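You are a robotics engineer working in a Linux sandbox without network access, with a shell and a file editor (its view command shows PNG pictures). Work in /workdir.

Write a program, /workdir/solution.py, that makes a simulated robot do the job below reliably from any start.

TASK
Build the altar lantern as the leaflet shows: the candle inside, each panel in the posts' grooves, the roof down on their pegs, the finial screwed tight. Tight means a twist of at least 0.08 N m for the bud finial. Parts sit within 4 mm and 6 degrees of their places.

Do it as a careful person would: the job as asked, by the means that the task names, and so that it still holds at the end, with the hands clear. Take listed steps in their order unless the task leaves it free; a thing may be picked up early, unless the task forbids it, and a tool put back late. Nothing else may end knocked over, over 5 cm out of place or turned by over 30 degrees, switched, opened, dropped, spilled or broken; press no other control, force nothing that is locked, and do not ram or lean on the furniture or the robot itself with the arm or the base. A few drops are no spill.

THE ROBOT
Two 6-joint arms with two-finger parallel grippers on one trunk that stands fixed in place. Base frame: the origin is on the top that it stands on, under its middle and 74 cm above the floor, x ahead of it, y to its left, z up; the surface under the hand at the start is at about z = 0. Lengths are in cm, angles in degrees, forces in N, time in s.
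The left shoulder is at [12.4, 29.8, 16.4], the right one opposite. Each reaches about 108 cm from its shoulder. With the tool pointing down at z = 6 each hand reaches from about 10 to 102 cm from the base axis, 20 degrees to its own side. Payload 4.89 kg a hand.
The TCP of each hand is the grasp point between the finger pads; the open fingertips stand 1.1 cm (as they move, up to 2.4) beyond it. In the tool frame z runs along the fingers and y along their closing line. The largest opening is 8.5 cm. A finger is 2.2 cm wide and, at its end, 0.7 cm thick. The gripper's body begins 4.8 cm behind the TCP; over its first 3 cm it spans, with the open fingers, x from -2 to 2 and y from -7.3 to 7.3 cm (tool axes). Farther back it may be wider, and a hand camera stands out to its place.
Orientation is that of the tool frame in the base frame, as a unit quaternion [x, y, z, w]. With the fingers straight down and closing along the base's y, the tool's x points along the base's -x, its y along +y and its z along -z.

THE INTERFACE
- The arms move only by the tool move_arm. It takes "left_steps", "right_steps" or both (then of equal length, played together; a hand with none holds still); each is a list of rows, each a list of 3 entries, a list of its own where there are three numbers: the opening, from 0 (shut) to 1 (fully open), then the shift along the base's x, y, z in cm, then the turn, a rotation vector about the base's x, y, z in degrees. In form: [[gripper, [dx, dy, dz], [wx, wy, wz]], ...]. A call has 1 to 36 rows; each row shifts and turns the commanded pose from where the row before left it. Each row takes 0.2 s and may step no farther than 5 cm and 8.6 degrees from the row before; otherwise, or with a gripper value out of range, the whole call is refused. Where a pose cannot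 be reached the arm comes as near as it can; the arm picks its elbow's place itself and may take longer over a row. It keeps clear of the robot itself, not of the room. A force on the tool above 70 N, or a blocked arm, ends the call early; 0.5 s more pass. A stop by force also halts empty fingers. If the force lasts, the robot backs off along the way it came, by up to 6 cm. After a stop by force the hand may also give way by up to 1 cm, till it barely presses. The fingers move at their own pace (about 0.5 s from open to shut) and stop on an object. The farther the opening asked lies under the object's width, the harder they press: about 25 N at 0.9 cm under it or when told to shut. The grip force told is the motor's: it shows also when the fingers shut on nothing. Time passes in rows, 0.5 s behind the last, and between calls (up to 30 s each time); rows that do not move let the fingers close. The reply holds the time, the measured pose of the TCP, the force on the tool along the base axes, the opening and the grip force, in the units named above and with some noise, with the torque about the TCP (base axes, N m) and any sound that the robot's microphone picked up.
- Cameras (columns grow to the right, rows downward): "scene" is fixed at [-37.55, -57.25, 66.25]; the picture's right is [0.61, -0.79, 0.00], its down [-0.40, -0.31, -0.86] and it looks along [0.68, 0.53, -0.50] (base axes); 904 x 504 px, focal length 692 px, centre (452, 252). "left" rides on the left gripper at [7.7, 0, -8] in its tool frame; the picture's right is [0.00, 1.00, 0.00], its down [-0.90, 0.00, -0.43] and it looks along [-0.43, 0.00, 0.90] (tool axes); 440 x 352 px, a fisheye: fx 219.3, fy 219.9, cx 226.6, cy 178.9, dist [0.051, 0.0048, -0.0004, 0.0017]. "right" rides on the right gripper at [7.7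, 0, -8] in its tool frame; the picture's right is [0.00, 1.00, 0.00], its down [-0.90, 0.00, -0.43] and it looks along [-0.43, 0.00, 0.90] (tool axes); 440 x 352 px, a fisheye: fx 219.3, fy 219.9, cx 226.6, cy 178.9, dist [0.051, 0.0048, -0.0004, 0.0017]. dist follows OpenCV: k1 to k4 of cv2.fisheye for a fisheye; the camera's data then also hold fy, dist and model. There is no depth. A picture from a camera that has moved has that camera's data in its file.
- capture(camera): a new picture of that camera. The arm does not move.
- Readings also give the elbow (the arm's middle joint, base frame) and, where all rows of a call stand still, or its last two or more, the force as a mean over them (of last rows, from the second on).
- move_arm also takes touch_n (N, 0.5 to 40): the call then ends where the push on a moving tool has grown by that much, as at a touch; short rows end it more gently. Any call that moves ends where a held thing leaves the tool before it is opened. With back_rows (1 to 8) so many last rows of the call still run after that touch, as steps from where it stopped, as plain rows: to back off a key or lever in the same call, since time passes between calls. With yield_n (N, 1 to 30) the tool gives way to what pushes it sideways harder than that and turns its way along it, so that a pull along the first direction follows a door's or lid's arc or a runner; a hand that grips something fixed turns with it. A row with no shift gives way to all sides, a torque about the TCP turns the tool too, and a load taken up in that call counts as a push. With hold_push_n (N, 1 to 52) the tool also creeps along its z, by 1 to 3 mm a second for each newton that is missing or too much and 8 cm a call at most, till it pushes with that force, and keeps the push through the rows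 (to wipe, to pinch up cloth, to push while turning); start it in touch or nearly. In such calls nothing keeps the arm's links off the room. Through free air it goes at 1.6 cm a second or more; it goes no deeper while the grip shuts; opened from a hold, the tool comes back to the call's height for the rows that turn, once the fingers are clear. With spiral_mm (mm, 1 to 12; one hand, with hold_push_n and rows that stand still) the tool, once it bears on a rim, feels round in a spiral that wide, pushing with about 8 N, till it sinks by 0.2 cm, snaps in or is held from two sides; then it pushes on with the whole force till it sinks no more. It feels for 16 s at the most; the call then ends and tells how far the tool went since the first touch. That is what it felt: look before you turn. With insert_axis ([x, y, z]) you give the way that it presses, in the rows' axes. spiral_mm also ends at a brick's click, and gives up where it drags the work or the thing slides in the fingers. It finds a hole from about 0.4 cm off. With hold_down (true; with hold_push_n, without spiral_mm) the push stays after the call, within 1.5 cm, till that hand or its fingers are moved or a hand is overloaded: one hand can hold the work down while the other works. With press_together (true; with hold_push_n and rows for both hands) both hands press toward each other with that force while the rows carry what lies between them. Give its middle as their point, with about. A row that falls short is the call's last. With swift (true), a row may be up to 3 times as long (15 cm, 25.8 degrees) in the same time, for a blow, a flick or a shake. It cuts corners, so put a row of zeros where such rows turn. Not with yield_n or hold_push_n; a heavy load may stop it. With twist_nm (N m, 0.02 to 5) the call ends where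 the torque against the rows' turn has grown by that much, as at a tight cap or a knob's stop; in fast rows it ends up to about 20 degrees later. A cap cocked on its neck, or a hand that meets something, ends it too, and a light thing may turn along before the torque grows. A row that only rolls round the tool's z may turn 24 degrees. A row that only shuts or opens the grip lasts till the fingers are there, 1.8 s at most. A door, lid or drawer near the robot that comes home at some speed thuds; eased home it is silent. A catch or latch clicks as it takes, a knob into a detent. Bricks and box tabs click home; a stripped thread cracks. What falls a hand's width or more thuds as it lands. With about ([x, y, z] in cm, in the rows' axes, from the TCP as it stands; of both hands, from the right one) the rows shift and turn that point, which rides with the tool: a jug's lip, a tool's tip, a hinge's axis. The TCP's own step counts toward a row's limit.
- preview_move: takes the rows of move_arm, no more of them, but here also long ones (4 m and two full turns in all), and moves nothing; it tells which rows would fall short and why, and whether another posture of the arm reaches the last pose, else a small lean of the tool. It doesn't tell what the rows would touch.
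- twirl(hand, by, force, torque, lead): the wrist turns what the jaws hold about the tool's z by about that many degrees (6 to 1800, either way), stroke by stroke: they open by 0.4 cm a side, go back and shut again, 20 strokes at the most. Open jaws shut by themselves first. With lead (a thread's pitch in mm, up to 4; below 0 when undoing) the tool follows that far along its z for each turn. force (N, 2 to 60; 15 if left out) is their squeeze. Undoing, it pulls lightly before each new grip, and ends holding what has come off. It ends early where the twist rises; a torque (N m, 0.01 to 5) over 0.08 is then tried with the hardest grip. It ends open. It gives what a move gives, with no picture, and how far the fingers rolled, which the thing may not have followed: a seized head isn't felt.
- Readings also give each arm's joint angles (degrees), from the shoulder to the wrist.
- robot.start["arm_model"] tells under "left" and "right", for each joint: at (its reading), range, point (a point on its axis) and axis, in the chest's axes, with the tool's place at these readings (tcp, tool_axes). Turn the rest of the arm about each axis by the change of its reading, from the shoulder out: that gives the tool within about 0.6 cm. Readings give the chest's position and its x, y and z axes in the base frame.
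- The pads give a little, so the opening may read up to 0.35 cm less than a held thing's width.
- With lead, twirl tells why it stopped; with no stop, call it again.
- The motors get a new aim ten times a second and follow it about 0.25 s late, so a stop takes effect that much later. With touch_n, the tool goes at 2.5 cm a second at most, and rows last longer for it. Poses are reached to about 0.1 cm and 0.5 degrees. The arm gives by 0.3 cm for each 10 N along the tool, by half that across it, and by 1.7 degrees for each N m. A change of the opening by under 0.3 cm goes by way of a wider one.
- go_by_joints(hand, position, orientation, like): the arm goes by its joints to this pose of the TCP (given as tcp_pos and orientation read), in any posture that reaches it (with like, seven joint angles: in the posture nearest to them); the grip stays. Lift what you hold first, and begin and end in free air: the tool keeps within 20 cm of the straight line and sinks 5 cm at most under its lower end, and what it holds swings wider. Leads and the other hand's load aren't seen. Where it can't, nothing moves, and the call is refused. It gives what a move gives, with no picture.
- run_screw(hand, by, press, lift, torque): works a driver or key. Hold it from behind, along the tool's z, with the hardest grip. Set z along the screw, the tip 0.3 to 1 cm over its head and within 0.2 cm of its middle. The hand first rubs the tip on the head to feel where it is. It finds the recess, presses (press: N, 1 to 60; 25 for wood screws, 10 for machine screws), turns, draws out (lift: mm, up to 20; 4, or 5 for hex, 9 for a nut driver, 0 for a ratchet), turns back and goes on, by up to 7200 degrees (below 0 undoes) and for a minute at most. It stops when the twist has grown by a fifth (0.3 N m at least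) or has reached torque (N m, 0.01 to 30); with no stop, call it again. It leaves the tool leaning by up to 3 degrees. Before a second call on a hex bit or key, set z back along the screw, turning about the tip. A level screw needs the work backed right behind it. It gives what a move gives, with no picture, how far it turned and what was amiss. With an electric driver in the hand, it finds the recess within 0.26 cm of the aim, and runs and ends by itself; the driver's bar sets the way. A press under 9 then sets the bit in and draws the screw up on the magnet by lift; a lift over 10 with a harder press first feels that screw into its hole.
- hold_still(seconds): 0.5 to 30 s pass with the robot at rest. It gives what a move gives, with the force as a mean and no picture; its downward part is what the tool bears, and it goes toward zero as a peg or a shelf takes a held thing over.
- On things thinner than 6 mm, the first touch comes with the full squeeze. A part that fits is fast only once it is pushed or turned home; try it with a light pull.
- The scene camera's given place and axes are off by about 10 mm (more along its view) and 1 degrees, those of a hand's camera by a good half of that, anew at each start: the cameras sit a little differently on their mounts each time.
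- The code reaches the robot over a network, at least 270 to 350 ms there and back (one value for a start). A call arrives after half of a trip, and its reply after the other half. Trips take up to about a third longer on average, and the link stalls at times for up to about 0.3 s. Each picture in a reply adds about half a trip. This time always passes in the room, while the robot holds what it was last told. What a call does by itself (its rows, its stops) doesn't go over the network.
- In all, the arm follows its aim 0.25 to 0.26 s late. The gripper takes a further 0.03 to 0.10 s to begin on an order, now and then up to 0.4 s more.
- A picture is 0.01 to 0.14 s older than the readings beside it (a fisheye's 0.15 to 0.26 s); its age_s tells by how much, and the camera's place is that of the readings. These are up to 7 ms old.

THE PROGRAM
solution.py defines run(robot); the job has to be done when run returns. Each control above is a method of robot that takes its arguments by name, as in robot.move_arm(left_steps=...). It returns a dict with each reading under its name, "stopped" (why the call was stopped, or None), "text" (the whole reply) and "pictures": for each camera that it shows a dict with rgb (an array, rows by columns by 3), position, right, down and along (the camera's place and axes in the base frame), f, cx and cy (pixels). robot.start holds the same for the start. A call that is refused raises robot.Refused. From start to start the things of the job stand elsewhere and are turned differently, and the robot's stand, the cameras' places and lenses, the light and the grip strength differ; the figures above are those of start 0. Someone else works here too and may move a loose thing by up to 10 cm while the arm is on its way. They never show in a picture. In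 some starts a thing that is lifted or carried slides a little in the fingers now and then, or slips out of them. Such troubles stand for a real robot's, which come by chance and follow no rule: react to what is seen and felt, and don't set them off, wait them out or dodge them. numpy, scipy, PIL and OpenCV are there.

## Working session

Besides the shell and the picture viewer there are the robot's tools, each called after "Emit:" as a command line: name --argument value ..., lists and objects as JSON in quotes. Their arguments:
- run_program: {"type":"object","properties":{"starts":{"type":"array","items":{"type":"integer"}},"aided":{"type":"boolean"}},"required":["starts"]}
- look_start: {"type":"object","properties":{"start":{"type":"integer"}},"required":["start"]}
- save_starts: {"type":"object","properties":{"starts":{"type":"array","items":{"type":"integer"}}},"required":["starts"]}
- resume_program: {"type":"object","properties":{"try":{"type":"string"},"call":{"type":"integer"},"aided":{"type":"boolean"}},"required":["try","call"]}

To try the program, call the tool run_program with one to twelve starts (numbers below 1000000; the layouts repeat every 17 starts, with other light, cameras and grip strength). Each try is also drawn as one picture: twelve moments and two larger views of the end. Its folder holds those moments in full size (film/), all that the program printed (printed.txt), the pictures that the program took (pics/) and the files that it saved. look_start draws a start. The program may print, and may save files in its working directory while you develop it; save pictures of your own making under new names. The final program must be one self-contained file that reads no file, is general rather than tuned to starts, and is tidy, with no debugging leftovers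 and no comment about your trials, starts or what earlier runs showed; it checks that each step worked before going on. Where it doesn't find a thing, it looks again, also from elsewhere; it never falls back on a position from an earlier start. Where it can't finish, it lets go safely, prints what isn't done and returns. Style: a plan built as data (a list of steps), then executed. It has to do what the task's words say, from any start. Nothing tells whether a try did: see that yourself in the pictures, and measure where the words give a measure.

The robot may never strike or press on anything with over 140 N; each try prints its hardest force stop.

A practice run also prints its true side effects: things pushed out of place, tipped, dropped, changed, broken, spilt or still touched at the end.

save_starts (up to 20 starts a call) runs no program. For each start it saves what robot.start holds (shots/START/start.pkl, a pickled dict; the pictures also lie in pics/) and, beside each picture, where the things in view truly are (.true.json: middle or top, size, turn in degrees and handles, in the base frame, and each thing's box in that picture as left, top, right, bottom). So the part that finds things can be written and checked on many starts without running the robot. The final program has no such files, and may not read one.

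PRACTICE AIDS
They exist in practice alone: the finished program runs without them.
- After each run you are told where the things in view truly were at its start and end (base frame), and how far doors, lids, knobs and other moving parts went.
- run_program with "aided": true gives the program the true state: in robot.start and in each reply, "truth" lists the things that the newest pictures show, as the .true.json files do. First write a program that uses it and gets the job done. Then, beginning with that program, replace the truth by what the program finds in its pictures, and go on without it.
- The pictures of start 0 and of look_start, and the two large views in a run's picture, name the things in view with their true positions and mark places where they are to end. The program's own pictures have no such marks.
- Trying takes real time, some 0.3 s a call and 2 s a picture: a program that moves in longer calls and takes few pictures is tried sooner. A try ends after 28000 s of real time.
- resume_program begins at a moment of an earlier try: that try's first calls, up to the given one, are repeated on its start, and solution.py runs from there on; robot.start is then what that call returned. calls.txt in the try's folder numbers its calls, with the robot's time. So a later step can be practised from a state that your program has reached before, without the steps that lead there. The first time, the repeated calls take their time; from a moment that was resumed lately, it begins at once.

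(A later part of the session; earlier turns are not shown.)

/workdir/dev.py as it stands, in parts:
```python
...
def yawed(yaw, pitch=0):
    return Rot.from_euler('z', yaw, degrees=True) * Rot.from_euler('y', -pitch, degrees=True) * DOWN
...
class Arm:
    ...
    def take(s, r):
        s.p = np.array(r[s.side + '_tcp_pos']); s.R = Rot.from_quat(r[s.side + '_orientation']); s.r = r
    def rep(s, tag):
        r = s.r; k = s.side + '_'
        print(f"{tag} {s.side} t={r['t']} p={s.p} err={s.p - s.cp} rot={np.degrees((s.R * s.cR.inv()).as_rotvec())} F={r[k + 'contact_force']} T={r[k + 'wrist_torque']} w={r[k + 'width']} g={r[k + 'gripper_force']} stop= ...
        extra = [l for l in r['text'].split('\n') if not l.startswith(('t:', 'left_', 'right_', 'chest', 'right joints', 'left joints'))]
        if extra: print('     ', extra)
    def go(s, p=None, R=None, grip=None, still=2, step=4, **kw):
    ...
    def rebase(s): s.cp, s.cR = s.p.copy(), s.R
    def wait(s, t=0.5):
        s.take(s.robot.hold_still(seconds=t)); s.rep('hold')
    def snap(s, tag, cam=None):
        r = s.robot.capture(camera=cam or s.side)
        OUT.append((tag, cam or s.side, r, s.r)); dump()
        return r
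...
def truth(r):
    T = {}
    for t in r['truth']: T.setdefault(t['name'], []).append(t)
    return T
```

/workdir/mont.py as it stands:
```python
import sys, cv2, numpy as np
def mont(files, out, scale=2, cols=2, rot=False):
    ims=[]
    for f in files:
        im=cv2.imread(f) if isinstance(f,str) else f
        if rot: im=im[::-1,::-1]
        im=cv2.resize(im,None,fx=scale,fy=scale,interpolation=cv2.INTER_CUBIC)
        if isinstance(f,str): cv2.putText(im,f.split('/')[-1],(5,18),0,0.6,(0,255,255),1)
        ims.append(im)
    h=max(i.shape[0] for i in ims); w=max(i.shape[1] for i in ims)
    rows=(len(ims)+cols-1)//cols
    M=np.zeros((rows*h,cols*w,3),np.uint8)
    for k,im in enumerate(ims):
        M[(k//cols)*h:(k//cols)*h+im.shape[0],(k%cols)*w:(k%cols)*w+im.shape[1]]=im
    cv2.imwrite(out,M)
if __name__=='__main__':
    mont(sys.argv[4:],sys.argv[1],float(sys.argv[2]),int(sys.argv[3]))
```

```bash
cd /workdir; cat >> dev.py <<'E'
def fine(a, p, R, tol=0.04, bias=(0, 0, 0)):
    p = np.array(p, float) - bias
    a.go(p, R)
    for k in range(4):
        e = p - a.p; w = R * a.R.inv()
        if np.abs(e[:2]).max() < tol and np.degrees(w.magnitude()) < 0.3: break
        a.go(a.cp + e, w * a.cR, still=1)
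def down(a, dz, step=0.1, touch=4, **kw):
    n = int(np.ceil(abs(dz) / step))
    r = a.robot.move_arm(**{a.side + '_steps': [[a.grip, [0, 0, -dz / n], [0, 0, 0]]] * n}, touch_n=touch, **kw)
    a.take(r); a.cp = a.cp - [0, 0, dz]; a.rep('down')
    if r['stopped']: a.rebase()
    return r
def push(a, f, n=5, **kw):
    r = a.robot.move_arm(**{a.side + '_steps': [[a.grip, [0, 0, 0], [0, 0, 0]]] * n}, hold_push_n=f, **kw)
    a.take(r); a.rep('push'); a.rebase()
    return r
E
cat > exp.py <<'E'
def run(robot):
    T = truth(robot.start)
    L, R = Arm(robot, 'left'), Arm(robot, 'right')
    B = np.array([38.0, -1.14]); BY = 0.6
    bl, br = np.array([0.025, -0.01, 0]), np.array([0.045, -0.01, 0])
    c = T['battery candle'][0]['centre']
    R.go([35, -10, 30]); R.go([c[0], c[1], 14]); fine(R, [c[0], c[1], 4.2], yawed(0), bias=br); R.go(grip=0.34); R.snap('candle')
    R.go([c[0], c[1], 14]); R.go([*B, 14]); fine(R, [*B, 9], yawed(0), bias=br); down(R, 2.2); R.go(grip=0.7); R.go([*B, 16]); print(R.snap('candle')['truth'][:3])
    R.go([38, -25, 28])
    P = sorted(T['lantern post'], key=lambda t: (t['centre'][1]))
    L.go([35, 15, 30])
    for k, (t, off, dy) in enumerate(zip(P, [(0, 0), (0.1, 0), (0, 0.1), (0, 0), (0.25, 0.1), (0, 0)], [0, 0, 0, 4, 0, 0])):
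        print('=== post', k, off, dy)
        c = t['centre']; ang = BY + [0, 60, 120, -60, -120, -180][k]
        L.go([c[0], c[1], 20], yawed(t['yaw']), grip=0.4)
        fine(L, [c[0], c[1], 12.0], yawed(t['yaw']), bias=bl)
        L.go(grip=0.12, still=1)
        L.go(L.cp + [0, 0, 3], step=1); L.go(L.cp + [0, 0, 12], still=0)
        m = B + 6.6 * np.array([np.cos(np.radians(ang)), np.sin(np.radians(ang))]) + off
        L.go([*m, 28], yawed(ang), still=0)
        fine(L, [*m, 15.2], yawed(ang + dy), bias=bl); L.snap('above')
        r = down(L, 3.0)
        if L.p[2] > 13.5:
            push(L, 10, spiral_mm=4)
        push(L, 10)
        L.go(grip=0.4, still=1); L.go(L.cp + [0, 0, 5]); r = L.snap('placed')
        print([(t['name'], t['centre'], t['yaw'], t['tilt']) for t in r['truth'] if np.hypot(*(t['centre'][:2] - B)) < 8])
        L.go(L.cp + [0, 0, 5], still=0)
        if k == 5: L.go(R=yawed(-90))
        L.go(R=yawed(0), still=0)
E
cat dev.py exp.py > solution.py
```

```text
(no output)
```

Emit:
run_program --starts '[4]' --aided true

```text
start 4: the program ran to its end; ended at 324 s after 146 calls; force stops 0; side effects: none; picture: runs/005_start4/film.png
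truly, at the start (base frame, cm): lantern base middle [38.0, -1.2, 2.0], turned 1.0 degrees; battery candle middle [24.5, -11.0, 3.1], turned -25.0 degrees; lantern post middle [20.3, 20.7, 7.0], turned 14.0 degrees; pierced panel middle [39.2, 34.8, 5.4], turned 0.0 degrees; lantern post middle [24.8, 21.8, 7.0], turned 14.0 degrees; pierced panel middle [39.2, 31.8, 5.4], turned 0.0 degrees; lantern post middle [21.4, 16.3, 7.0], turned 14.0 degrees; pierced panel middle [39.2, 28.8, 5.4], turned 0.0 degrees; lantern post middle [25.9, 17.4, 7.0], turned 14.0 degrees; pierced panel middle [39.1, 25.8, 5.4], turned 0.0 degrees; lantern post middle [22.5, 12.0, 7.0], turned 14.0 degrees; pierced panel middle [39.1, 22.8, 5.4], turned 0.0 degrees; lantern post middle [27.0, 13.1, 7.0], turned 14.0 degrees; pierced panel middle [39.1, 19.8, 5.4], turned 0.0 degrees; lantern roof middle [39.6, -23.7, 3.2], turned -86.0 degrees; bud finial middle [22.9, -26.6, 2.1], turned -91.0 degrees
truly, at the end (base frame, cm): lantern base middle [38.3, -1.4, 2.0], turned 2.0 degrees; battery candle middle [38.4, -1.3, 6.3], turned -23.0 degrees; lantern post middle [24.9, -11.0, 1.0], turned -5.0 degrees; pierced panel middle [39.2, 34.8, 5.4], turned 0.0 degrees; lantern post middle [29.9, 4.9, 6.5], turned 137.0 degrees; pierced panel middle [39.2, 31.8, 5.4], turned 0.0 degrees; lantern post middle [30.2, 10.8, 3.5], turned -84.0 degrees; pierced panel middle [39.2, 28.8, 5.4], turned 0.0 degrees; lantern post middle [44.6, -15.7, 1.0], turned 66.0 degrees; pierced panel middle [39.1, 25.8, 5.4], turned 0.0 degrees; lantern post middle [44.9, -1.1, 7.8], turned 2.0 degrees; pierced panel middle [39.1, 22.8, 5.4], turned 0.0 degrees; lantern post middle [41.4, 4.5, 7.8], turned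 63.0 degrees; pierced panel middle [39.1, 19.8, 5.4], turned 0.0 degrees; lantern roof middle [39.6, -23.7, 3.2], turned -86.0 degrees; bud finial middle [22.9, -26.6, 2.1], turned -91.0 degrees
o left t=304.9 p=[29.68  5.2  14.52] err=[-5.39 19.18 -2.01] rot=[  -0.97   -0.5  -134.52] F=[0.6, 1.0, 0.5] T=[0.01, 0.01, 0.01] w=2.02 g=30.1 stop=None
      ['left hand out of reach, approached as far as the arm can: row 1 (row 1: joint 6 at its end (1 is at the shoulder); short by 1.1 cm and 7.0 degrees)']
go left t=305.9 p=[29.67  5.2  14.52] err=[-7.09 25.58 -2.69] rot=[  -0.74   -0.39 -179.02] F=[0.6, 0.0, 0.9] T=[0.04, -0.02, 0.01] w=2.02 g=30.6 stop=None
      ['left hand out of reach, approached as far as the arm can: row 1 (row 1: joint 6 at its end (1 is at the shoulder); short by 1.2 cm and 7.0 degrees)']
go left t=307.0 p=[29.84  5.22 14.57] err=[-8.63 32.   -3.32] rot=[ -0.13   0.67 136.94] F=[0.1, -0.1, -1.0] T=[0.0, -0.01, 0.02] w=2.02 g=30.5 stop=None
      ['left hand out of reach, approached as far as the arm can: row 1 (row 1: joint 6 at its end (1 is at the shoulder); short by 1.1 cm and 7.0 degrees)']
down left t=314.5 p=[29.93  5.12 11.52] err=[-8.54 31.9  -3.37] rot=[ -0.13   0.67 136.94] F=[0.0, -0.5, -0.7] T=[0.04, 0.0, 0.02] w=2.02 g=30.9 stop=None
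push left t=316.4 p=[29.93  5.09 11.43] err=[-8.54 31.87 -3.46] rot=[ -0.43   0.67 136.94] F=[-0.1, -1.0, 9.9] T=[-0.01, -0.01, 0.0] w=2.02 g=30.8 stop=None
go left t=318.4 p=[29.94  5.08 11.43] err=[ 0.01 -0.01  0.  ] rot=[0. 0. 0.] F=[0.7, 1.0, -0.5] T=[0.02, 0.02, 0.04] w=3.44 g=0.1 stop=None
go left t=320.0 p=[29.81  5.11 16.05] err=[-0.12  0.02 -0.38] rot=[ 0.42  0.45 -0.  ] F=[0.0, -0.6, 0.5] T=[0.05, -0.01, 0.03] w=3.44 g=0.1 stop=None
[('lantern base', [38.3, -1.4, 2.0], 2.0, 0), ('battery candle', [38.4, -1.3, 6.3], -23.0, 0), ('lantern post', [44.9, -1.1, 7.8], 2.0, 0), ('lantern post', [41.4, 4.5, 7.8], 63.0, 0)]
go left t=321.9 p=[29.81  5.13 20.98] err=[-0.12  0.04 -0.45] rot=[ 0.28  0.38 -0.  ] F=[-0.1, -0.7, 0.3] T=[0.0, 0.01, 0.01] w=3.44 g=0.2 stop=None
go left t=322.9 p=[29.91  5.15 20.98] err=[-0.02  0.06 -0.45] rot=[  -0.82   -0.21 -133.43] F=[0.5, -0.5, 0.1] T=[-0.01, -0.02, -0.04] w=3.44 g=0.0 stop=None
      ['left hand out of reach, approached as far as the arm can: row 1 (row 1: joint 6 at its end (1 is at the shoulder); short by 0.1 cm and 8.0 degrees)']
go left t=324.0 p=[29.9   5.25 20.95] err=[-0.03  0.16 -0.48] rot=[  0.15   1.47 136.56] F=[0.5, 0.1, 0.2] T=[-0.01, -0.01, 0.0] w=3.44 g=0.0 stop=None
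      ['left hand out of reach, approached as far as the arm can: row 1 (row 1: joint 6 at its end (1 is at the shoulder); short by 0.1 cm and 7.0 degrees)']
```

```bash
cd /workdir; cut -c1-230 runs/005_start4/printed.txt | sed 's/ stop=None//' | head -64
```

```text
go right t=2.3 p=[ 34.96 -10.11  29.97] err=[-0.04 -0.11 -0.03] rot=[0. 0. 0.] F=[-0.5, -0.1, 0.5] T=[-0.05, 0.02, -0.03] w=8.5 g=0.0
go right t=4.6 p=[ 24.3  -10.96  14.01] err=[-0.2   0.04  0.01] rot=[0. 0. 0.] F=[-0.8, -0.2, 0.0] T=[0.04, 0.01, -0.02] w=8.5 g=0.1
go right t=6.5 p=[ 24.26 -10.93   4.23] err=[-0.19  0.06  0.03] rot=[0. 0. 0.] F=[0.1, -0.1, -0.1] T=[-0.01, 0.0, -0.03] w=8.5 g=0.1
go right t=7.7 p=[ 24.48 -11.03   4.17] err=[-0.17  0.02  0.  ] rot=[0. 0. 0.] F=[0.3, 0.4, 0.6] T=[0.02, 0.0, -0.01] w=8.5 g=0.1
go right t=9.6 p=[ 24.48 -11.02   4.18] err=[-0.17  0.03  0.01] rot=[0. 0. 0.] F=[-0.1, 0.2, 0.7] T=[0.03, 0.0, 0.01] w=3.8 g=38.8
go right t=12.0 p=[ 24.46 -11.01  14.01] err=[-0.04 -0.01  0.01] rot=[0. 0. 0.] F=[-0.4, -0.5, -0.8] T=[0.04, 0.03, -0.02] w=3.8 g=37.7
go right t=14.3 p=[37.97 -1.21 13.9 ] err=[-0.03 -0.07 -0.1 ] rot=[0. 0. 0.] F=[0.7, 0.5, -0.8] T=[-0.02, 0.0, -0.01] w=3.8 g=37.8
go right t=16.0 p=[38.04 -1.14  9.04] err=[ 0.09 -0.01  0.04] rot=[0. 0. 0.] F=[-0.5, -0.1, 0.2] T=[0.0, 0.03, -0.03] w=3.8 g=37.9
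go right t=17.2 p=[37.9  -1.14  8.9 ] err=[ 0.03 -0.02 -0.06] rot=[0. 0. 0.] F=[0.4, 0.3, -0.4] T=[-0.04, 0.0, 0.02] w=3.8 g=38.3
go right t=18.5 p=[37.92 -1.13  9.04] err=[-0.   -0.02 -0.02] rot=[0. 0. 0.] F=[-0.5, 0.3, -0.3] T=[0.01, 0.0, 0.01] w=3.8 g=37.6
down right t=23.4 p=[37.92 -1.11  7.38] err=[-0.   -0.    0.52] rot=[0. 0. 0.] F=[0.2, -1.2, 1.0] T=[-0.03, -0.02, 0.0] w=3.8 g=38.6 stop=stopped in row 20 (right hand): the force on the tool changed by as much as was asked; the c
      ["stopped in row 20 (right hand): the force on the tool changed by as much as was asked; the commanded pose now lies on the row's line, as far along as the tool got"]
go right t=25.1 p=[37.92 -1.11  7.38] err=[0. 0. 0.] rot=[0. 0. 0.] F=[-0.2, -0.1, 0.7] T=[0.02, 0.02, -0.01] w=5.92 g=0.2
go right t=26.9 p=[37.96 -1.12 16.  ] err=[-0.04  0.02  0.  ] rot=[0. 0. 0.] F=[0.5, -0.6, 0.5] T=[0.0, -0.02, 0.02] w=5.92 g=0.0
[{'name': 'lantern base', 'centre': [38.0, -1.2, 2.0], 'size': [17.4, 15.1, 4.0], 'yaw': 1.0, 'tilt': 0, 'foot_top_z': [0.0, 4.0]}, {'name': 'battery candle', 'centre': [37.9, -1.1, 6.3], 'size': [3.8, 3.8, 6.2], 'yaw': -25.0, 'ti
go right t=30.1 p=[ 37.98 -25.07  27.89] err=[-0.02 -0.07 -0.11] rot=[0. 0. 0.] F=[-0.5, -0.2, -0.1] T=[0.01, -0.01, 0.0] w=5.92 g=0.0
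go left t=33.2 p=[34.87 14.99 30.19] err=[-0.13 -0.01  0.19] rot=[0. 0. 0.] F=[0.6, 0.7, 0.0] T=[0.01, 0.0, -0.02] w=8.53 g=0.0
=== post 0 (0, 0) 0
go left t=35.6 p=[22.57 11.98 19.96] err=[ 0.07 -0.02 -0.04] rot=[ 0.01 -0.11  0.01] F=[0.1, 0.7, 0.4] T=[0.0, 0.03, 0.02] w=3.42 g=0.1
go left t=37.5 p=[22.54 12.1  12.02] err=[0.06 0.09 0.02] rot=[0.   0.   0.01] F=[0.6, -0.1, 0.1] T=[0.02, 0.02, 0.0] w=3.42 g=0.0
go left t=38.8 p=[22.45 12.   12.02] err=[0.04 0.08 0.04] rot=[ 0.01 -0.11  0.02] F=[-0.6, 0.8, -0.7] T=[-0.01, 0.0, 0.01] w=3.42 g=0.0
go left t=40.2 p=[22.45 12.   12.02] err=[0.04 0.08 0.04] rot=[0.   0.   0.02] F=[-0.7, -0.3, 0.2] T=[-0.01, -0.02, -0.01] w=2.02 g=31.3
go left t=42.1 p=[22.45 11.97 14.97] err=[ 0.04  0.05 -0.01] rot=[ 0.01 -0.11  0.02] F=[-0.2, 0.1, -1.1] T=[0.01, 0.02, 0.03] w=2.02 g=31.8
go left t=43.7 p=[22.46 11.9  26.86] err=[ 0.05 -0.02 -0.12] rot=[0.   0.   0.02] F=[0.8, 0.4, -0.5] T=[0.0, 0.04, 0.02] w=2.02 g=31.8
go left t=45.9 p=[44.56 -1.23 27.83] err=[-0.04 -0.16 -0.17] rot=[ 0.23  0.   -0.03] F=[0.4, -0.7, -0.2] T=[0.03, 0.0, 0.01] w=2.02 g=31.5
go left t=48.0 p=[44.69 -1.26 15.32] err=[ 0.12 -0.2   0.12] rot=[0.23 0.   0.09] F=[0.2, -0.7, -0.3] T=[0.02, -0.01, 0.0] w=2.02 g=32.0
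go left t=49.2 p=[44.49 -1.04 15.22] err=[ 0.03 -0.18  0.14] rot=[-0.11 -0.    0.18] F=[-0.6, 1.1, -0.8] T=[0.0, -0.02, 0.02] w=2.02 g=31.8
go left t=50.5 p=[44.56 -1.06 15.12] err=[ 0.02 -0.18  0.06] rot=[ 0.11 -0.    0.26] F=[0.6, 0.1, -0.1] T=[0.01, 0.01, 0.01] w=2.02 g=31.7
down left t=53.3 p=[44.51 -0.97 14.71] err=[-0.03 -0.09  2.65] rot=[ 0.11 -0.    0.26] F=[0.6, 0.7, 0.4] T=[0.02, 0.02, -0.02] w=2.02 g=32.0 stop=stopped in row 7 (left hand): the force on the tool changed by as much as was asked;
      ["stopped in row 7 (left hand): the force on the tool changed by as much as was asked; the commanded pose now lies on the row's line, as far along as the tool got"]
push left t=61.2 p=[44.5  -1.28 12.74] err=[-0.01 -0.31 -1.97] rot=[ 0.23 -0.57 -0.57] F=[0.1, -0.5, 1.0] T=[0.0, 0.01, 0.0] w=2.02 g=31.7 stop=stopped in row 5 (left hand): it sank and bears again, or is held from two sides; the 
      ['the left tool went since the first touch: [-0.05, -0.28, -1.96]', 'stopped in row 5 (left hand): it sank and bears again, or is held from two sides; the commanded pose is now the measured one']
push left t=63.1 p=[44.53 -1.3  12.73] err=[ 0.03 -0.02 -0.01] rot=[-0.    0.11  0.  ] F=[-0.3, 1.6, 8.2] T=[0.08, 0.07, -0.07] w=2.02 g=32.2
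go left t=65.0 p=[44.53 -1.29 12.73] err=[0.   0.01 0.  ] rot=[ 0.   -0.11 -0.  ] F=[0.4, -0.4, -0.1] T=[-0.03, -0.03, 0.04] w=3.45 g=0.0
go left t=66.8 p=[44.37 -1.32 17.27] err=[-0.16 -0.02 -0.46] rot=[ 0.   -0.11 -0.  ] F=[0.6, 0.5, 0.3] T=[0.03, -0.02, -0.01] w=3.45 g=0.1
[('lantern base', [37.9, -1.2, 2.0], 0.0, 0), ('battery candle', [37.9, -1.2, 6.3], -25.0, 0), ('lantern post', [44.5, -1.2, 7.8], 1.0, 0)]
go left t=68.6 p=[44.4  -1.29 22.44] err=[-0.13  0.01 -0.29] rot=[ 0.   -0.11 -0.  ] F=[-0.3, 0.5, 0.4] T=[-0.01, -0.02, -0.02] w=3.45 g=0.1
go left t=69.6 p=[44.44 -1.38 22.4 ] err=[-0.09 -0.08 -0.33] rot=[0.   0.   0.11] F=[-0.2, -0.8, -1.1] T=[0.02, -0.02, 0.01] w=3.45 g=0.1
=== post 1 (0.1, 0) 0
go left t=72.2 p=[27.22 12.92 19.35] err=[ 0.22 -0.18 -0.65] rot=[0.1  0.13 0.14] F=[0.5, 0.5, -0.5] T=[0.04, 0.04, -0.02] w=3.45 g=0.2
go left t=74.0 p=[26.95 13.14 11.63] err=[-0.03  0.03 -0.37] rot=[0.09 0.24 0.14] F=[0.1, 0.3, 0.1] T=[0.01, 0.02, -0.01] w=3.45 g=0.2
go left t=75.5 p=[26.95 13.13 11.64] err=[-0.03  0.02 -0.36] rot=[0.09 0.24 0.14] F=[-0.4, 0.8, 0.3] T=[-0.01, 0.0, -0.01] w=2.02 g=30.5
go left t=77.3 p=[26.95 13.14 14.58] err=[-0.03  0.03 -0.42] rot=[0.1  0.13 0.14] F=[1.0, 0.5, -0.6] T=[0.04, 0.0, 0.0] w=2.02 g=31.1
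go left t=78.8 p=[27.   13.03 26.32] err=[ 0.02 -0.08 -0.68] rot=[0.09 0.24 0.14] F=[0.0, 0.9, -0.8] T=[-0.03, 0.01, 0.01] w=2.02 g=31.2
go left t=80.9 p=[41.28  4.73 27.52] err=[-0.06  0.12 -0.48] rot=[-0.04 -0.16 -0.03] F=[0.2, -1.3, 0.3] T=[0.04, 0.03, -0.03] w=2.02 g=30.8
go left t=83.0 p=[41.25  4.62 14.8 ] err=[-0.06 -0.   -0.4 ] rot=[-0.04 -0.16 -0.09] F=[0.6, -0.1, -0.3] T=[0.04, 0.0, 0.0] w=2.02 g=31.4
go left t=84.2 p=[41.25  4.63 15.25] err=[-0.13  0.01 -0.35] rot=[-0.08 -0.31 -0.17] F=[0.7, 0.0, -0.4] T=[0.0, -0.02, -0.01] w=2.02 g=31.7
go left t=85.5 p=[41.36  4.62 15.11] err=[-0.08  0.01 -0.44] rot=[-0.21  0.14  0.25] F=[-0.1, -0.7, -0.4] T=[-0.03, -0.01, 0.02] w=2.02 g=30.9
go left t=86.8 p=[41.25  4.62 15.23] err=[-0.15  0.01 -0.41] rot=[0.2  0.12 0.16] F=[-0.7, 0.4, -1.1] T=[-0.02, 0.03, 0.02] w=2.02 g=31.1
go left t=88.1 p=[41.37  4.65 15.2 ] err=[-0.09  0.04 -0.41] rot=[0.1  0.06 0.07] F=[0.4, 0.2, 0.0] T=[0.01, 0.02, -0.02] w=2.02 g=31.0
down left t=91.6 p=[41.38  4.55 14.35] err=[-0.08 -0.06  1.74] rot=[0.1  0.06 0.07] F=[-0.1, 0.2, -0.3] T=[0.04, 0.03, -0.01] w=2.02 g=31.1 stop=stopped in row 10 (left hand): the force on the tool changed by as much as was asked;
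      ["stopped in row 10 (left hand): the force on the tool changed by as much as was asked; the commanded pose now lies on the row's line, as far along as the tool got"]
push left t=110.6 p=[41.32  4.53 12.16] err=[-0.06 -0.02 -2.19] rot=[-0.24 -0.27 -2.77] F=[0.5, -2.0, 6.2] T=[-0.15, -0.1, 0.03] w=2.02 g=31.6
      ['the left tool went since the first touch: [0.01, 0.0, -0.27]']
push left t=112.5 p=[41.3   4.56 12.16] err=[-0.02  0.03  0.  ] rot=[-0.15 -0.21  0.92] F=[-0.1, -0.3, 10.6] T=[0.04, 0.0, -0.03] w=2.02 g=31.4
go left t=114.4 p=[41.3   4.56 12.16] err=[0. 0. 0.] rot=[0. 0. 0.] F=[-0.5, -0.3, 0.8] T=[0.0, -0.03, 0.01] w=3.35 g=0.1
go left t=116.1 p=[41.31  4.59 16.78] err=[ 0.01  0.03 -0.38] rot=[ 0.39  0.48 -0.  ] F=[-1.0, 0.9, 0.1] T=[-0.03, -0.01, -0.04] w=3.35 g=0.0
[('lantern base', [38.3, -1.4, 2.0], 2.0, 0), ('battery candle', [38.4, -1.3, 6.3], -23.0, 0), ('lantern post', [44.9, -1.1, 7.8], 2.0, 0), ('lantern post', [41.4, 4.5, 7.8], 63.0, 0)]
go left t=117.9 p=[41.26  4.65 21.77] err=[-0.04  0.09 -0.39] rot=[ 0.39  0.48 -0.  ] F=[0.6, 1.4, -0.3] T=[0.01, -0.01, 0.01] w=3.35 g=0.1
go left t=120.4 p=[41.29  4.64 21.85] err=[-0.01  0.08 -0.31] rot=[ 0.8  -0.23  0.11] F=[0.3, -0.6, 0.1] T=[-0.02, -0.01, -0.02] w=3.35 g=0.1
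=== post 2 (0, 0.1) 0
go left t=122.9 p=[21.22 16.48 19.66] err=[-0.18  0.18 -0.34] rot=[ 0.55  0.18 -0.11] F=[-0.9, 0.3, 0.2] T=[-0.02, -0.01, 0.03] w=3.35 g=0.0
go left t=124.8 p=[21.13 16.61 11.58] err=[-0.25  0.3  -0.42] rot=[ 0.67  0.2  -0.11] F=[-0.7, -0.1, -0.5] T=[-0.01, -0.01, 0.02] w=3.35 g=0.1
go left t=126.1 p=[21.43 16.15 12.07] err=[-0.19  0.14 -0.35] rot=[0.44 0.17 0.14] F=[-0.1, -0.5, -0.9] T=[0.01, 0.02, -0.02] w=3.35 g=0.0
```

```bash
cd /workdir; sed -n 26,34p runs/005_start4/calls.txt; python3 - <<'E'
from mont import mont
import pickle
O=pickle.load(open('runs/004_start4/explore.pkl','rb'))
ims=[o[2]['pictures'][o[1]]['rgb'][:,:,::-1] for o in O if o[0]=='tenon']
a=[i[::-1,::-1][40:100,180:235] for i in ims]
O=pickle.load(open('runs/005_start4/explore.pkl','rb'))
ims=[o[2]['pictures'][o[1]]['rgb'][:,:,::-1] for o in O if o[0]=='above']
a+=[i[::-1,::-1][150:210,185:240] for i in ims[:2]]
mont(a,'view/a.png',6,5)
E
```

```text
26 49.2 s move_arm
27 50.5 s move_arm
28 50.9 s capture
29 53.3 s move_arm
30 61.2 s move_arm
31 63.1 s move_arm
32 65.0 s move_arm
33 66.8 s move_arm
34 67.1 s capture
```

View /workdir/view/a.png

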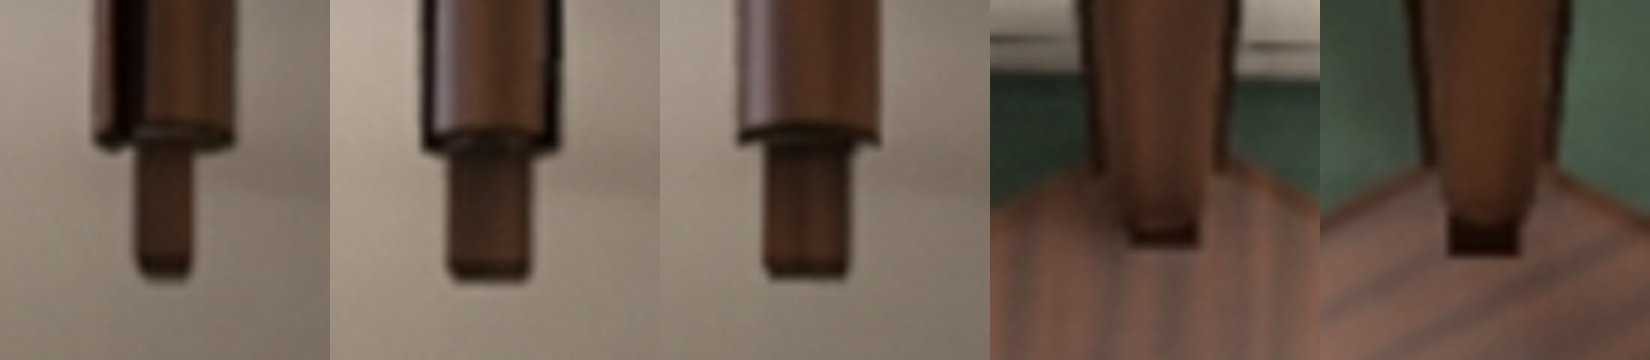

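```bash
cd /workdir; cat > exp.py <<'E'
def run(robot):
    L, R = Arm(robot, 'left'), Arm(robot, 'right')
    L.grip = 0.12
    L.go(L.cp + [0, 0, 0.5]); L.go(L.cp + [0, 0, 0.6]); L.wait(1); L.snap('in')
    c = L.p.copy(); c[2] = 15.1
    L.go(L.cp + [0, 0, 2]); 
    for off in [(0, 0), (0.1, 0), (-0.1, 0), (0, 0.1), (0, -0.1), (0.2, 0), (-0.2, 0), (0, 0.2), (0, -0.2)]:
        print('=== ', off)
        tgt = c + [*off, 0]
        L.go(L.cp + (tgt + [0, 0, 1.2] - L.p))
        for h in (0.8, 0.4, 0):
            L.go(L.cp + (tgt + [0, 0, h] - L.p), still=0)
        L.snap('above')
        r = down(L, 1.5, touch=4)
        if r['stopped']:
            r = down(L, 1.2, touch=10)
        L.snap('after')
        L.go(L.cp + [0, 0, 16 - L.p[2]])
E
cat dev.py exp.py > solution.py
```

```text
(no output)
```

Emit:
resume_program --try "005_start4" --call 31 --aided true

```text
start 4: the program ran to its end; ended at 185 s after 83 calls; force stops 0; side effects: lan post4 is still touched; picture: runs/006_start4/film.png
truly, at the start (base frame, cm): lantern base middle [38.0, -1.2, 2.0], turned 1.0 degrees; battery candle middle [24.5, -11.0, 3.1], turned -25.0 degrees; lantern post middle [20.3, 20.7, 7.0], turned 14.0 degrees; pierced panel middle [39.2, 34.8, 5.4], turned 0.0 degrees; lantern post middle [24.8, 21.8, 7.0], turned 14.0 degrees; pierced panel middle [39.2, 31.8, 5.4], turned 0.0 degrees; lantern post middle [21.4, 16.3, 7.0], turned 14.0 degrees; pierced panel middle [39.2, 28.8, 5.4], turned 0.0 degrees; lantern post middle [25.9, 17.4, 7.0], turned 14.0 degrees; pierced panel middle [39.1, 25.8, 5.4], turned 0.0 degrees; lantern post middle [22.5, 12.0, 7.0], turned 14.0 degrees; pierced panel middle [39.1, 22.8, 5.4], turned 0.0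 degrees; lantern post middle [27.0, 13.1, 7.0], turned 14.0 degrees; pierced panel middle [39.1, 19.8, 5.4], turned 0.0 degrees; lantern roof middle [39.6, -23.7, 3.2], turned -86.0 degrees; bud finial middle [22.9, -26.6, 2.1], turned -91.0 degrees
truly, at the end (base frame, cm): lantern base middle [38.0, -1.3, 2.0], turned 6.0 degrees; battery candle middle [38.0, -1.3, 6.3], turned -20.0 degrees; lantern post middle [20.3, 20.7, 7.0], turned 14.0 degrees; pierced panel middle [39.2, 34.8, 5.4], turned 0.0 degrees; lantern post middle [24.8, 21.8, 7.0], turned 14.0 degrees; pierced panel middle [39.2, 31.8, 5.4], turned 0.0 degrees; lantern post middle [21.4, 16.3, 7.0], turned 14.0 degrees; pierced panel middle [39.2, 28.8, 5.4], turned 0.0 degrees; lantern post middle [25.8, 17.4, 7.0], turned 14.0 degrees; pierced panel middle [39.1, 25.8, 5.4], turned 0.0 degrees; lantern post middle [44.4, -1.0, 11.2], turned 5.0 degrees; pierced panel middle [39.1, 22.8, 5.4], turned 0.0 degrees; lantern post middle [26.9, 13.1, 7.0], turned 14.0 degrees; pierced panel middle [39.1, 19.8, 5.4], turned 0.0 degrees; lantern roof middle [39.6, -23.7, 3.2], turned -86.0 degrees; bud finial middle [22.9, -26.6, 2.1], turned -91.0 degrees
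s far along as the tool got
      ["stopped in row 9 (left hand): the force on the tool changed by as much as was asked; the commanded pose now lies on the row's line, as far along as the tool got"]
down left t=170.7 p=[44.45 -0.6  14.46] err=[0.09 0.03 1.19] rot=[0. 0. 0.] F=[0.1, 0.4, 1.2] T=[-0.01, -0.01, 0.03] w=2.01 g=32.5 stop=stopped in row 7 (left hand): the force on the tool changed by as much as was asked; the commanded pose now lies on the row's line, as far along as the tool got
      ["stopped in row 7 (left hand): the force on the tool changed by as much as was asked; the commanded pose now lies on the row's line, as far along as the tool got"]
go left t=172.6 p=[44.44 -0.58 15.95] err=[-0.01  0.02 -0.05] rot=[0. 0. 0.] F=[-1.1, 0.4, 0.3] T=[-0.01, -0.01, 0.03] w=2.01 g=32.5 stop=None
===  (0, -0.2)
go left t=174.1 p=[44.34 -0.92 16.28] err=[-0.09  0.06 -0.07] rot=[0. 0. 0.] F=[-0.3, 0.4, 0.5] T=[-0.03, -0.01, -0.02] w=2.01 g=32.1 stop=None
go left t=175.2 p=[44.46 -1.02 15.93] err=[-0.05  0.   -0.04] rot=[0. 0. 0.] F=[-0.6, -0.3, -0.3] T=[-0.01, 0.0, -0.02] w=2.01 g=32.4 stop=None
go left t=176.3 p=[44.37 -0.9  15.44] err=[-0.1   0.06 -0.1 ] rot=[0. 0. 0.] F=[0.2, 0.8, -1.2] T=[-0.01, 0.03, 0.04] w=2.01 g=32.8 stop=None
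go left t=177.4 p=[44.38 -1.03 15.04] err=[-0.14 -0.01 -0.16] rot=[0. 0. 0.] F=[-0.7, 0.3, -0.1] T=[0.02, -0.01, 0.01] w=2.01 g=32.0 stop=None
down left t=180.8 p=[44.53 -1.03 14.45] err=[ 0.01 -0.01  0.75] rot=[0. 0. 0.] F=[0.2, 0.1, 1.3] T=[-0.01, 0.0, -0.02] w=2.01 g=32.2 stop=stopped in row 10 (left hand): the force on the tool changed by as much as was asked; the commanded pose now lies on the row's line, as far along as the tool got
      ["stopped in row 10 (left hand): the force on the tool changed by as much as was asked; the commanded pose now lies on the row's line, as far along as the tool got"]
down left t=183.0 p=[44.48 -1.01 14.44] err=[-0.05  0.02  1.19] rot=[ 0.   -0.11 -0.  ] F=[0.2, 0.2, 0.4] T=[-0.01, 0.01, -0.01] w=2.01 g=31.4 stop=stopped in row 7 (left hand): the force on the tool changed by as much as was asked; the commanded pose now lies on the row's line, as far along as the tool got
      ["stopped in row 7 (left hand): the force on the tool changed by as much as was asked; the commanded pose now lies on the row's line, as far along as the tool got"]
go left t=185.1 p=[44.52 -1.02 15.9 ] err=[ 0.04 -0.01 -0.1 ] rot=[-0.    0.11  0.  ] F=[0.2, -0.2, -0.1] T=[0.0, 0.03, 0.01] w=2.01 g=32.5 stop=None
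```

```bash
cd /workdir; grep -v '^      ' runs/006_start4/printed.txt | sed 's/ stop=None//; s/ stop=stopped.*/ STOP/; s/T=.*w=/w=/'
```

```text
go left t=73.7 p=[44.5  -0.76 12.56] err=[ 0.    0.11 -0.51] rot=[ 0.46  0.   -0.11] F=[0.3, -1.1, 1.0] w=2.01 g=32.6
go left t=75.2 p=[44.42 -0.76 13.16] err=[-0.08  0.11 -0.51] rot=[ 0.8   0.   -0.11] F=[0.3, -0.8, -0.9] w=2.01 g=31.7
hold left t=77.1 p=[44.42 -0.76 13.17] err=[-0.08  0.11 -0.5 ] rot=[ 0.8   0.   -0.11] F=[-0.2, 0.5, -0.6] w=2.01 g=32.3
go left t=79.1 p=[44.42 -0.77 15.28] err=[-0.08  0.1  -0.39] rot=[ 0.8   0.12 -0.11] F=[-0.5, -0.2, 0.2] w=2.01 g=32.0
===  (0, 0)
go left t=80.6 p=[44.42 -0.79 16.28] err=[-0.08  0.07 -0.41] rot=[ 0.8   0.12 -0.11] F=[-0.1, -0.1, -0.2] w=2.01 g=32.5
go left t=81.6 p=[44.41 -0.73 15.88] err=[-0.09  0.1  -0.43] rot=[ 0.69  0.12 -0.11] F=[-0.8, -0.2, -0.2] w=2.01 g=31.4
go left t=82.7 p=[44.4  -0.73 15.51] err=[-0.11  0.13 -0.42] rot=[ 0.8   0.12 -0.11] F=[0.1, 0.7, -0.8] w=2.01 g=32.5
go left t=83.8 p=[44.54 -0.83 15.07] err=[ 0.01  0.06 -0.45] rot=[ 0.8   0.12 -0.11] F=[-0.9, 0.0, 0.2] w=2.01 g=32.6
down left t=88.2 p=[44.42 -0.8  13.54] err=[-0.11  0.09 -0.48] rot=[ 0.8   0.12 -0.11] F=[-0.5, -0.3, -0.1] w=2.01 g=32.2
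go left t=90.2 p=[44.48 -0.88 15.98] err=[-0.05  0.01 -0.5 ] rot=[ 0.8   0.12 -0.11] F=[-0.8, 0.2, 0.6] w=2.01 g=32.6
===  (0.1, 0)
go left t=91.7 p=[44.49 -0.66 16.27] err=[-0.08  0.11 -0.53] rot=[ 0.8   0.12 -0.11] F=[-0.6, 0.5, -0.6] w=2.01 g=32.2
go left t=92.8 p=[44.5  -0.78 15.94] err=[-0.1   0.09 -0.49] rot=[ 0.8   0.12 -0.11] F=[0.4, 0.4, -0.1] w=2.01 g=32.0
go left t=94.0 p=[44.5  -0.77 15.54] err=[-0.12  0.08 -0.45] rot=[ 0.8   0.12 -0.11] F=[0.2, 0.6, -1.2] w=2.01 g=32.6
go left t=95.1 p=[44.51 -0.79 15.08] err=[-0.13  0.05 -0.47] rot=[ 0.8   0.12 -0.11] F=[0.8, -0.4, -0.3] w=2.01 g=32.5
down left t=99.5 p=[44.56 -0.66 13.57] err=[-0.08  0.18 -0.48] rot=[ 0.46  0.12 -0.11] F=[0.0, -0.9, -0.2] w=2.01 g=32.2
go left t=101.5 p=[44.59 -0.59 15.99] err=[-0.05  0.25 -0.49] rot=[1.03 0.12 0.  ] F=[0.2, -0.1, 0.2] w=2.01 g=32.7
===  (-0.1, 0)
go left t=103.0 p=[44.3  -0.88 16.3 ] err=[-0.07  0.13 -0.49] rot=[1.03 0.12 0.  ] F=[-0.1, 0.4, -0.6] w=2.01 g=33.1
go left t=104.1 p=[44.29 -0.7  15.97] err=[-0.1   0.19 -0.42] rot=[1.03 0.12 0.  ] F=[0.0, 0.1, -0.1] w=2.01 g=31.7
go left t=105.2 p=[44.37 -0.79 15.47] err=[-0.05  0.16 -0.45] rot=[1.03 0.12 0.  ] F=[-0.5, 0.2, -0.2] w=2.01 g=31.5
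go left t=106.3 p=[44.3  -0.79 15.11] err=[-0.07  0.13 -0.44] rot=[1.03 0.12 0.  ] F=[-0.7, 0.3, -1.1] w=2.01 g=31.7
down left t=109.6 p=[44.3  -0.82 14.45] err=[-0.07  0.1   0.4 ] rot=[1.03 0.12 0.  ] F=[-0.1, 0.1, 0.8] w=2.01 g=32.1 STOP
down left t=111.5 p=[44.33 -0.81 14.45] err=[0.03 0.01 1.2 ] rot=[0. 0. 0.] F=[0.1, -0.7, 0.7] w=2.01 g=32.6 STOP
go left t=113.5 p=[44.41 -0.74 15.89] err=[ 0.08  0.07 -0.11] rot=[0. 0. 0.] F=[1.1, -0.6, -0.2] w=2.01 g=32.3
===  (0, 0.1)
go left t=115.1 p=[44.41 -0.73 16.35] err=[ 0.07  0.   -0.06] rot=[0. 0. 0.] F=[0.1, 0.1, 0.0] w=2.01 g=32.1
go left t=116.1 p=[44.29 -0.66 15.96] err=[-0.06  0.    0.  ] rot=[0. 0. 0.] F=[0.7, -0.1, 0.2] w=2.01 g=32.0
go left t=117.2 p=[44.37 -0.65 15.44] err=[-0.11  0.01 -0.06] rot=[0. 0. 0.] F=[-0.9, -0.3, -0.1] w=2.01 g=31.5
go left t=118.3 p=[44.38 -0.66 15.15] err=[-0.15  0.01 -0.01] rot=[0. 0. 0.] F=[0.2, -0.2, -0.8] w=2.01 g=32.3
down left t=122.7 p=[44.52 -0.66 13.63] err=[-0.01  0.01 -0.03] rot=[-0.    0.11  0.  ] F=[-0.9, 1.0, 0.0] w=2.01 g=32.0
go left t=124.8 p=[44.52 -0.79 16.06] err=[-0.01 -0.12  0.03] rot=[0. 0. 0.] F=[0.6, 0.5, 0.1] w=2.01 g=32.0
===  (0, -0.1)
go left t=126.3 p=[44.4  -0.8  16.24] err=[-0.03 -0.06 -0.03] rot=[0. 0. 0.] F=[0.5, -0.1, 0.1] w=2.01 g=32.0
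go left t=127.4 p=[44.43 -0.79 15.92] err=[-0.02  0.01 -0.01] rot=[0. 0. 0.] F=[0.2, -0.1, -0.4] w=2.01 g=32.4
go left t=128.4 p=[44.41 -0.89 15.45] err=[-0.03 -0.02 -0.06] rot=[0. 0. 0.] F=[0.4, 0.1, -0.6] w=2.01 g=32.5
go left t=129.5 p=[44.41 -0.91 15.11] err=[-0.04 -0.07 -0.05] rot=[0. 0. 0.] F=[-0.3, -0.1, -0.3] w=2.01 g=32.2
down left t=132.7 p=[44.48 -0.81 14.46] err=[0.03 0.03 0.8 ] rot=[ 0.   -0.11 -0.  ] F=[0.8, -0.5, -0.3] w=2.01 g=32.5 STOP
down left t=134.5 p=[44.45 -0.83 14.46] err=[-0.03 -0.02  1.2 ] rot=[-0.    0.11  0.  ] F=[-1.0, 0.0, 0.4] w=2.01 g=32.4 STOP
go left t=136.5 p=[44.44 -0.83 15.99] err=[-0.01  0.   -0.01] rot=[0. 0. 0.] F=[1.0, 1.0, 0.8] w=2.01 g=32.1
===  (0.2, 0)
go left t=138.0 p=[44.68 -0.76 16.34] err=[0.05 0.   0.03] rot=[0. 0. 0.] F=[-1.0, -0.2, -0.2] w=2.01 g=32.4
go left t=139.1 p=[44.61 -0.77 15.87] err=[ 0.04 -0.01 -0.  ] rot=[ 0.   -0.11 -0.  ] F=[-0.8, -0.2, 0.0] w=2.01 g=32.6
go left t=140.2 p=[44.57 -0.69 15.54] err=[-0.01  0.06  0.04] rot=[0. 0. 0.] F=[-0.3, -0.2, -0.2] w=2.01 g=32.2
go left t=141.2 p=[44.57 -0.78 15.07] err=[-0.06  0.04  0.01] rot=[0. 0. 0.] F=[-0.4, 0.9, -0.3] w=2.01 g=32.5
down left t=144.3 p=[44.65 -0.75 14.47] err=[0.02 0.07 0.91] rot=[0. 0. 0.] F=[0.1, 0.6, -0.1] w=2.01 g=32.5 STOP
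down left t=146.5 p=[44.61 -0.78 14.47] err=[-0.04 -0.03  1.2 ] rot=[0. 0. 0.] F=[0.7, -0.2, 0.9] w=2.01 g=31.9 STOP
go left t=148.5 p=[44.56 -0.82 16.06] err=[-0.05 -0.04  0.06] rot=[0. 0. 0.] F=[0.0, -0.8, -0.1] w=2.01 g=32.8
===  (-0.2, 0)
go left t=150.0 p=[44.32 -0.81 16.26] err=[ 0.05 -0.09  0.02] rot=[0. 0. 0.] F=[0.7, -0.2, 0.1] w=2.01 g=32.1
go left t=151.1 p=[44.19 -0.75 15.88] err=[ 0.02 -0.08  0.  ] rot=[0. 0. 0.] F=[-0.8, -0.5, 0.1] w=2.01 g=31.9
go left t=152.2 p=[44.17 -0.75 15.47] err=[-0.03 -0.07 -0.03] rot=[0. 0. 0.] F=[0.4, -1.1, 0.0] w=2.01 g=32.2
go left t=153.3 p=[44.18 -0.76 15.05] err=[-0.07 -0.07 -0.08] rot=[0. 0. 0.] F=[-0.7, -1.1, -0.1] w=2.01 g=32.2
down left t=156.3 p=[44.2  -0.69 14.47] err=[-0.05  0.    0.84] rot=[0. 0. 0.] F=[0.1, -0.7, 0.4] w=2.01 g=32.1 STOP
down left t=158.4 p=[44.24 -0.71 14.47] err=[ 0.04 -0.02  1.2 ] rot=[0. 0. 0.] F=[-0.6, 1.2, 1.1] w=2.01 g=32.3 STOP
go left t=160.5 p=[44.15 -0.74 15.89] err=[-0.09 -0.03 -0.11] rot=[0. 0. 0.] F=[-0.5, -0.3, -0.1] w=2.01 g=32.4
===  (0, 0.2)
go left t=161.9 p=[44.41 -0.55 16.35] err=[-0.1  -0.02 -0.06] rot=[0. 0. 0.] F=[0.0, -0.8, -0.3] w=2.01 g=32.5
go left t=163.0 p=[44.47 -0.55 15.94] err=[-0.05 -0.01 -0.02] rot=[0. 0. 0.] F=[-0.3, 0.2, 0.5] w=2.01 g=32.9
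go left t=164.1 p=[44.48 -0.53 15.54] err=[0.01 0.02 0.02] rot=[0. 0. 0.] F=[0.6, 0.6, 0.0] w=2.01 g=32.1
go left t=165.2 p=[44.38 -0.68 15.08] err=[-0.03 -0.1   0.  ] rot=[0. 0. 0.] F=[-0.2, 0.6, -0.8] w=2.01 g=32.0
down left t=168.4 p=[44.36 -0.63 14.47] err=[-0.05 -0.05  0.89] rot=[0. 0. 0.] F=[0.5, -0.4, 0.4] w=2.01 g=32.1 STOP
down left t=170.7 p=[44.45 -0.6  14.46] err=[0.09 0.03 1.19] rot=[0. 0. 0.] F=[0.1, 0.4, 1.2] w=2.01 g=32.5 STOP
go left t=172.6 p=[44.44 -0.58 15.95] err=[-0.01  0.02 -0.05] rot=[0. 0. 0.] F=[-1.1, 0.4, 0.3] w=2.01 g=32.5
===  (0, -0.2)
go left t=174.1 p=[44.34 -0.92 16.28] err=[-0.09  0.06 -0.07] rot=[0. 0. 0.] F=[-0.3, 0.4, 0.5] w=2.01 g=32.1
go left t=175.2 p=[44.46 -1.02 15.93] err=[-0.05  0.   -0.04] rot=[0. 0. 0.] F=[-0.6, -0.3, -0.3] w=2.01 g=32.4
go left t=176.3 p=[44.37 -0.9  15.44] err=[-0.1   0.06 -0.1 ] rot=[0. 0. 0.] F=[0.2, 0.8, -1.2] w=2.01 g=32.8
go left t=177.4 p=[44.38 -1.03 15.04] err=[-0.14 -0.01 -0.16] rot=[0. 0. 0.] F=[-0.7, 0.3, -0.1] w=2.01 g=32.0
down left t=180.8 p=[44.53 -1.03 14.45] err=[ 0.01 -0.01  0.75] rot=[0. 0. 0.] F=[0.2, 0.1, 1.3] w=2.01 g=32.2 STOP
down left t=183.0 p=[44.48 -1.01 14.44] err=[-0.05  0.02  1.19] rot=[ 0.   -0.11 -0.  ] F=[0.2, 0.2, 0.4] w=2.01 g=31.4 STOP
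go left t=185.1 p=[44.52 -1.02 15.9 ] err=[ 0.04 -0.01 -0.1 ] rot=[-0.    0.11  0.  ] F=[0.2, -0.2, -0.1] w=2.01 g=32.5
```

```bash
cd /workdir; cat > exp.py <<'E'
def run(robot):
    L, R = Arm(robot, 'left'), Arm(robot, 'right')
    def mv(d, n=1, still=0, **kw):
        r = robot.move_arm(left_steps=[[1.0, list(np.array(d, float) / n), [0, 0, 0]]] * n + [[1.0, [0, 0, 0], [0, 0, 0]]] * still, **kw)
        L.take(r); L.cp = L.cp + d
        print(np.array(d), 'err', (L.p - L.cp) * 10, r['left_orientation'], r['left_joint angles'], r['t'])
    L.go([40, 10, 30]); L.go([40, 0, 20])
    print('down 1mm')
    for k in range(14): mv([0, 0, -0.1])
    print('up/down 1cm')
    for k in range(5): mv([0, 0, 1]); mv([0, 0, -1])
    print('up/down 1cm slow')
    for k in range(3): mv([0, 0, 1], 10); mv([0, 0, -1], 10)
    print('x 0.3mm')
    for k in range(10): mv([0.03, 0, 0])
    for k in range(10): mv([-0.03, 0, 0])
    print('y 0.3mm')
    for k in range(10): mv([0, 0.03, 0])
    print('there and back')
    for k in range(4):
        r = robot.move_arm(left_steps=[[1.0, [0.5, 0.5, 0], [0, 0, 0]], [1.0, [-0.5, -0.5, 0], [0, 0, 0]]]); mv([0, 0, 0])
    print('wait')
    for k in range(4): L.wait(3)
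E
cat dev.py exp.py > solution.py
```

```text
(no output)
```

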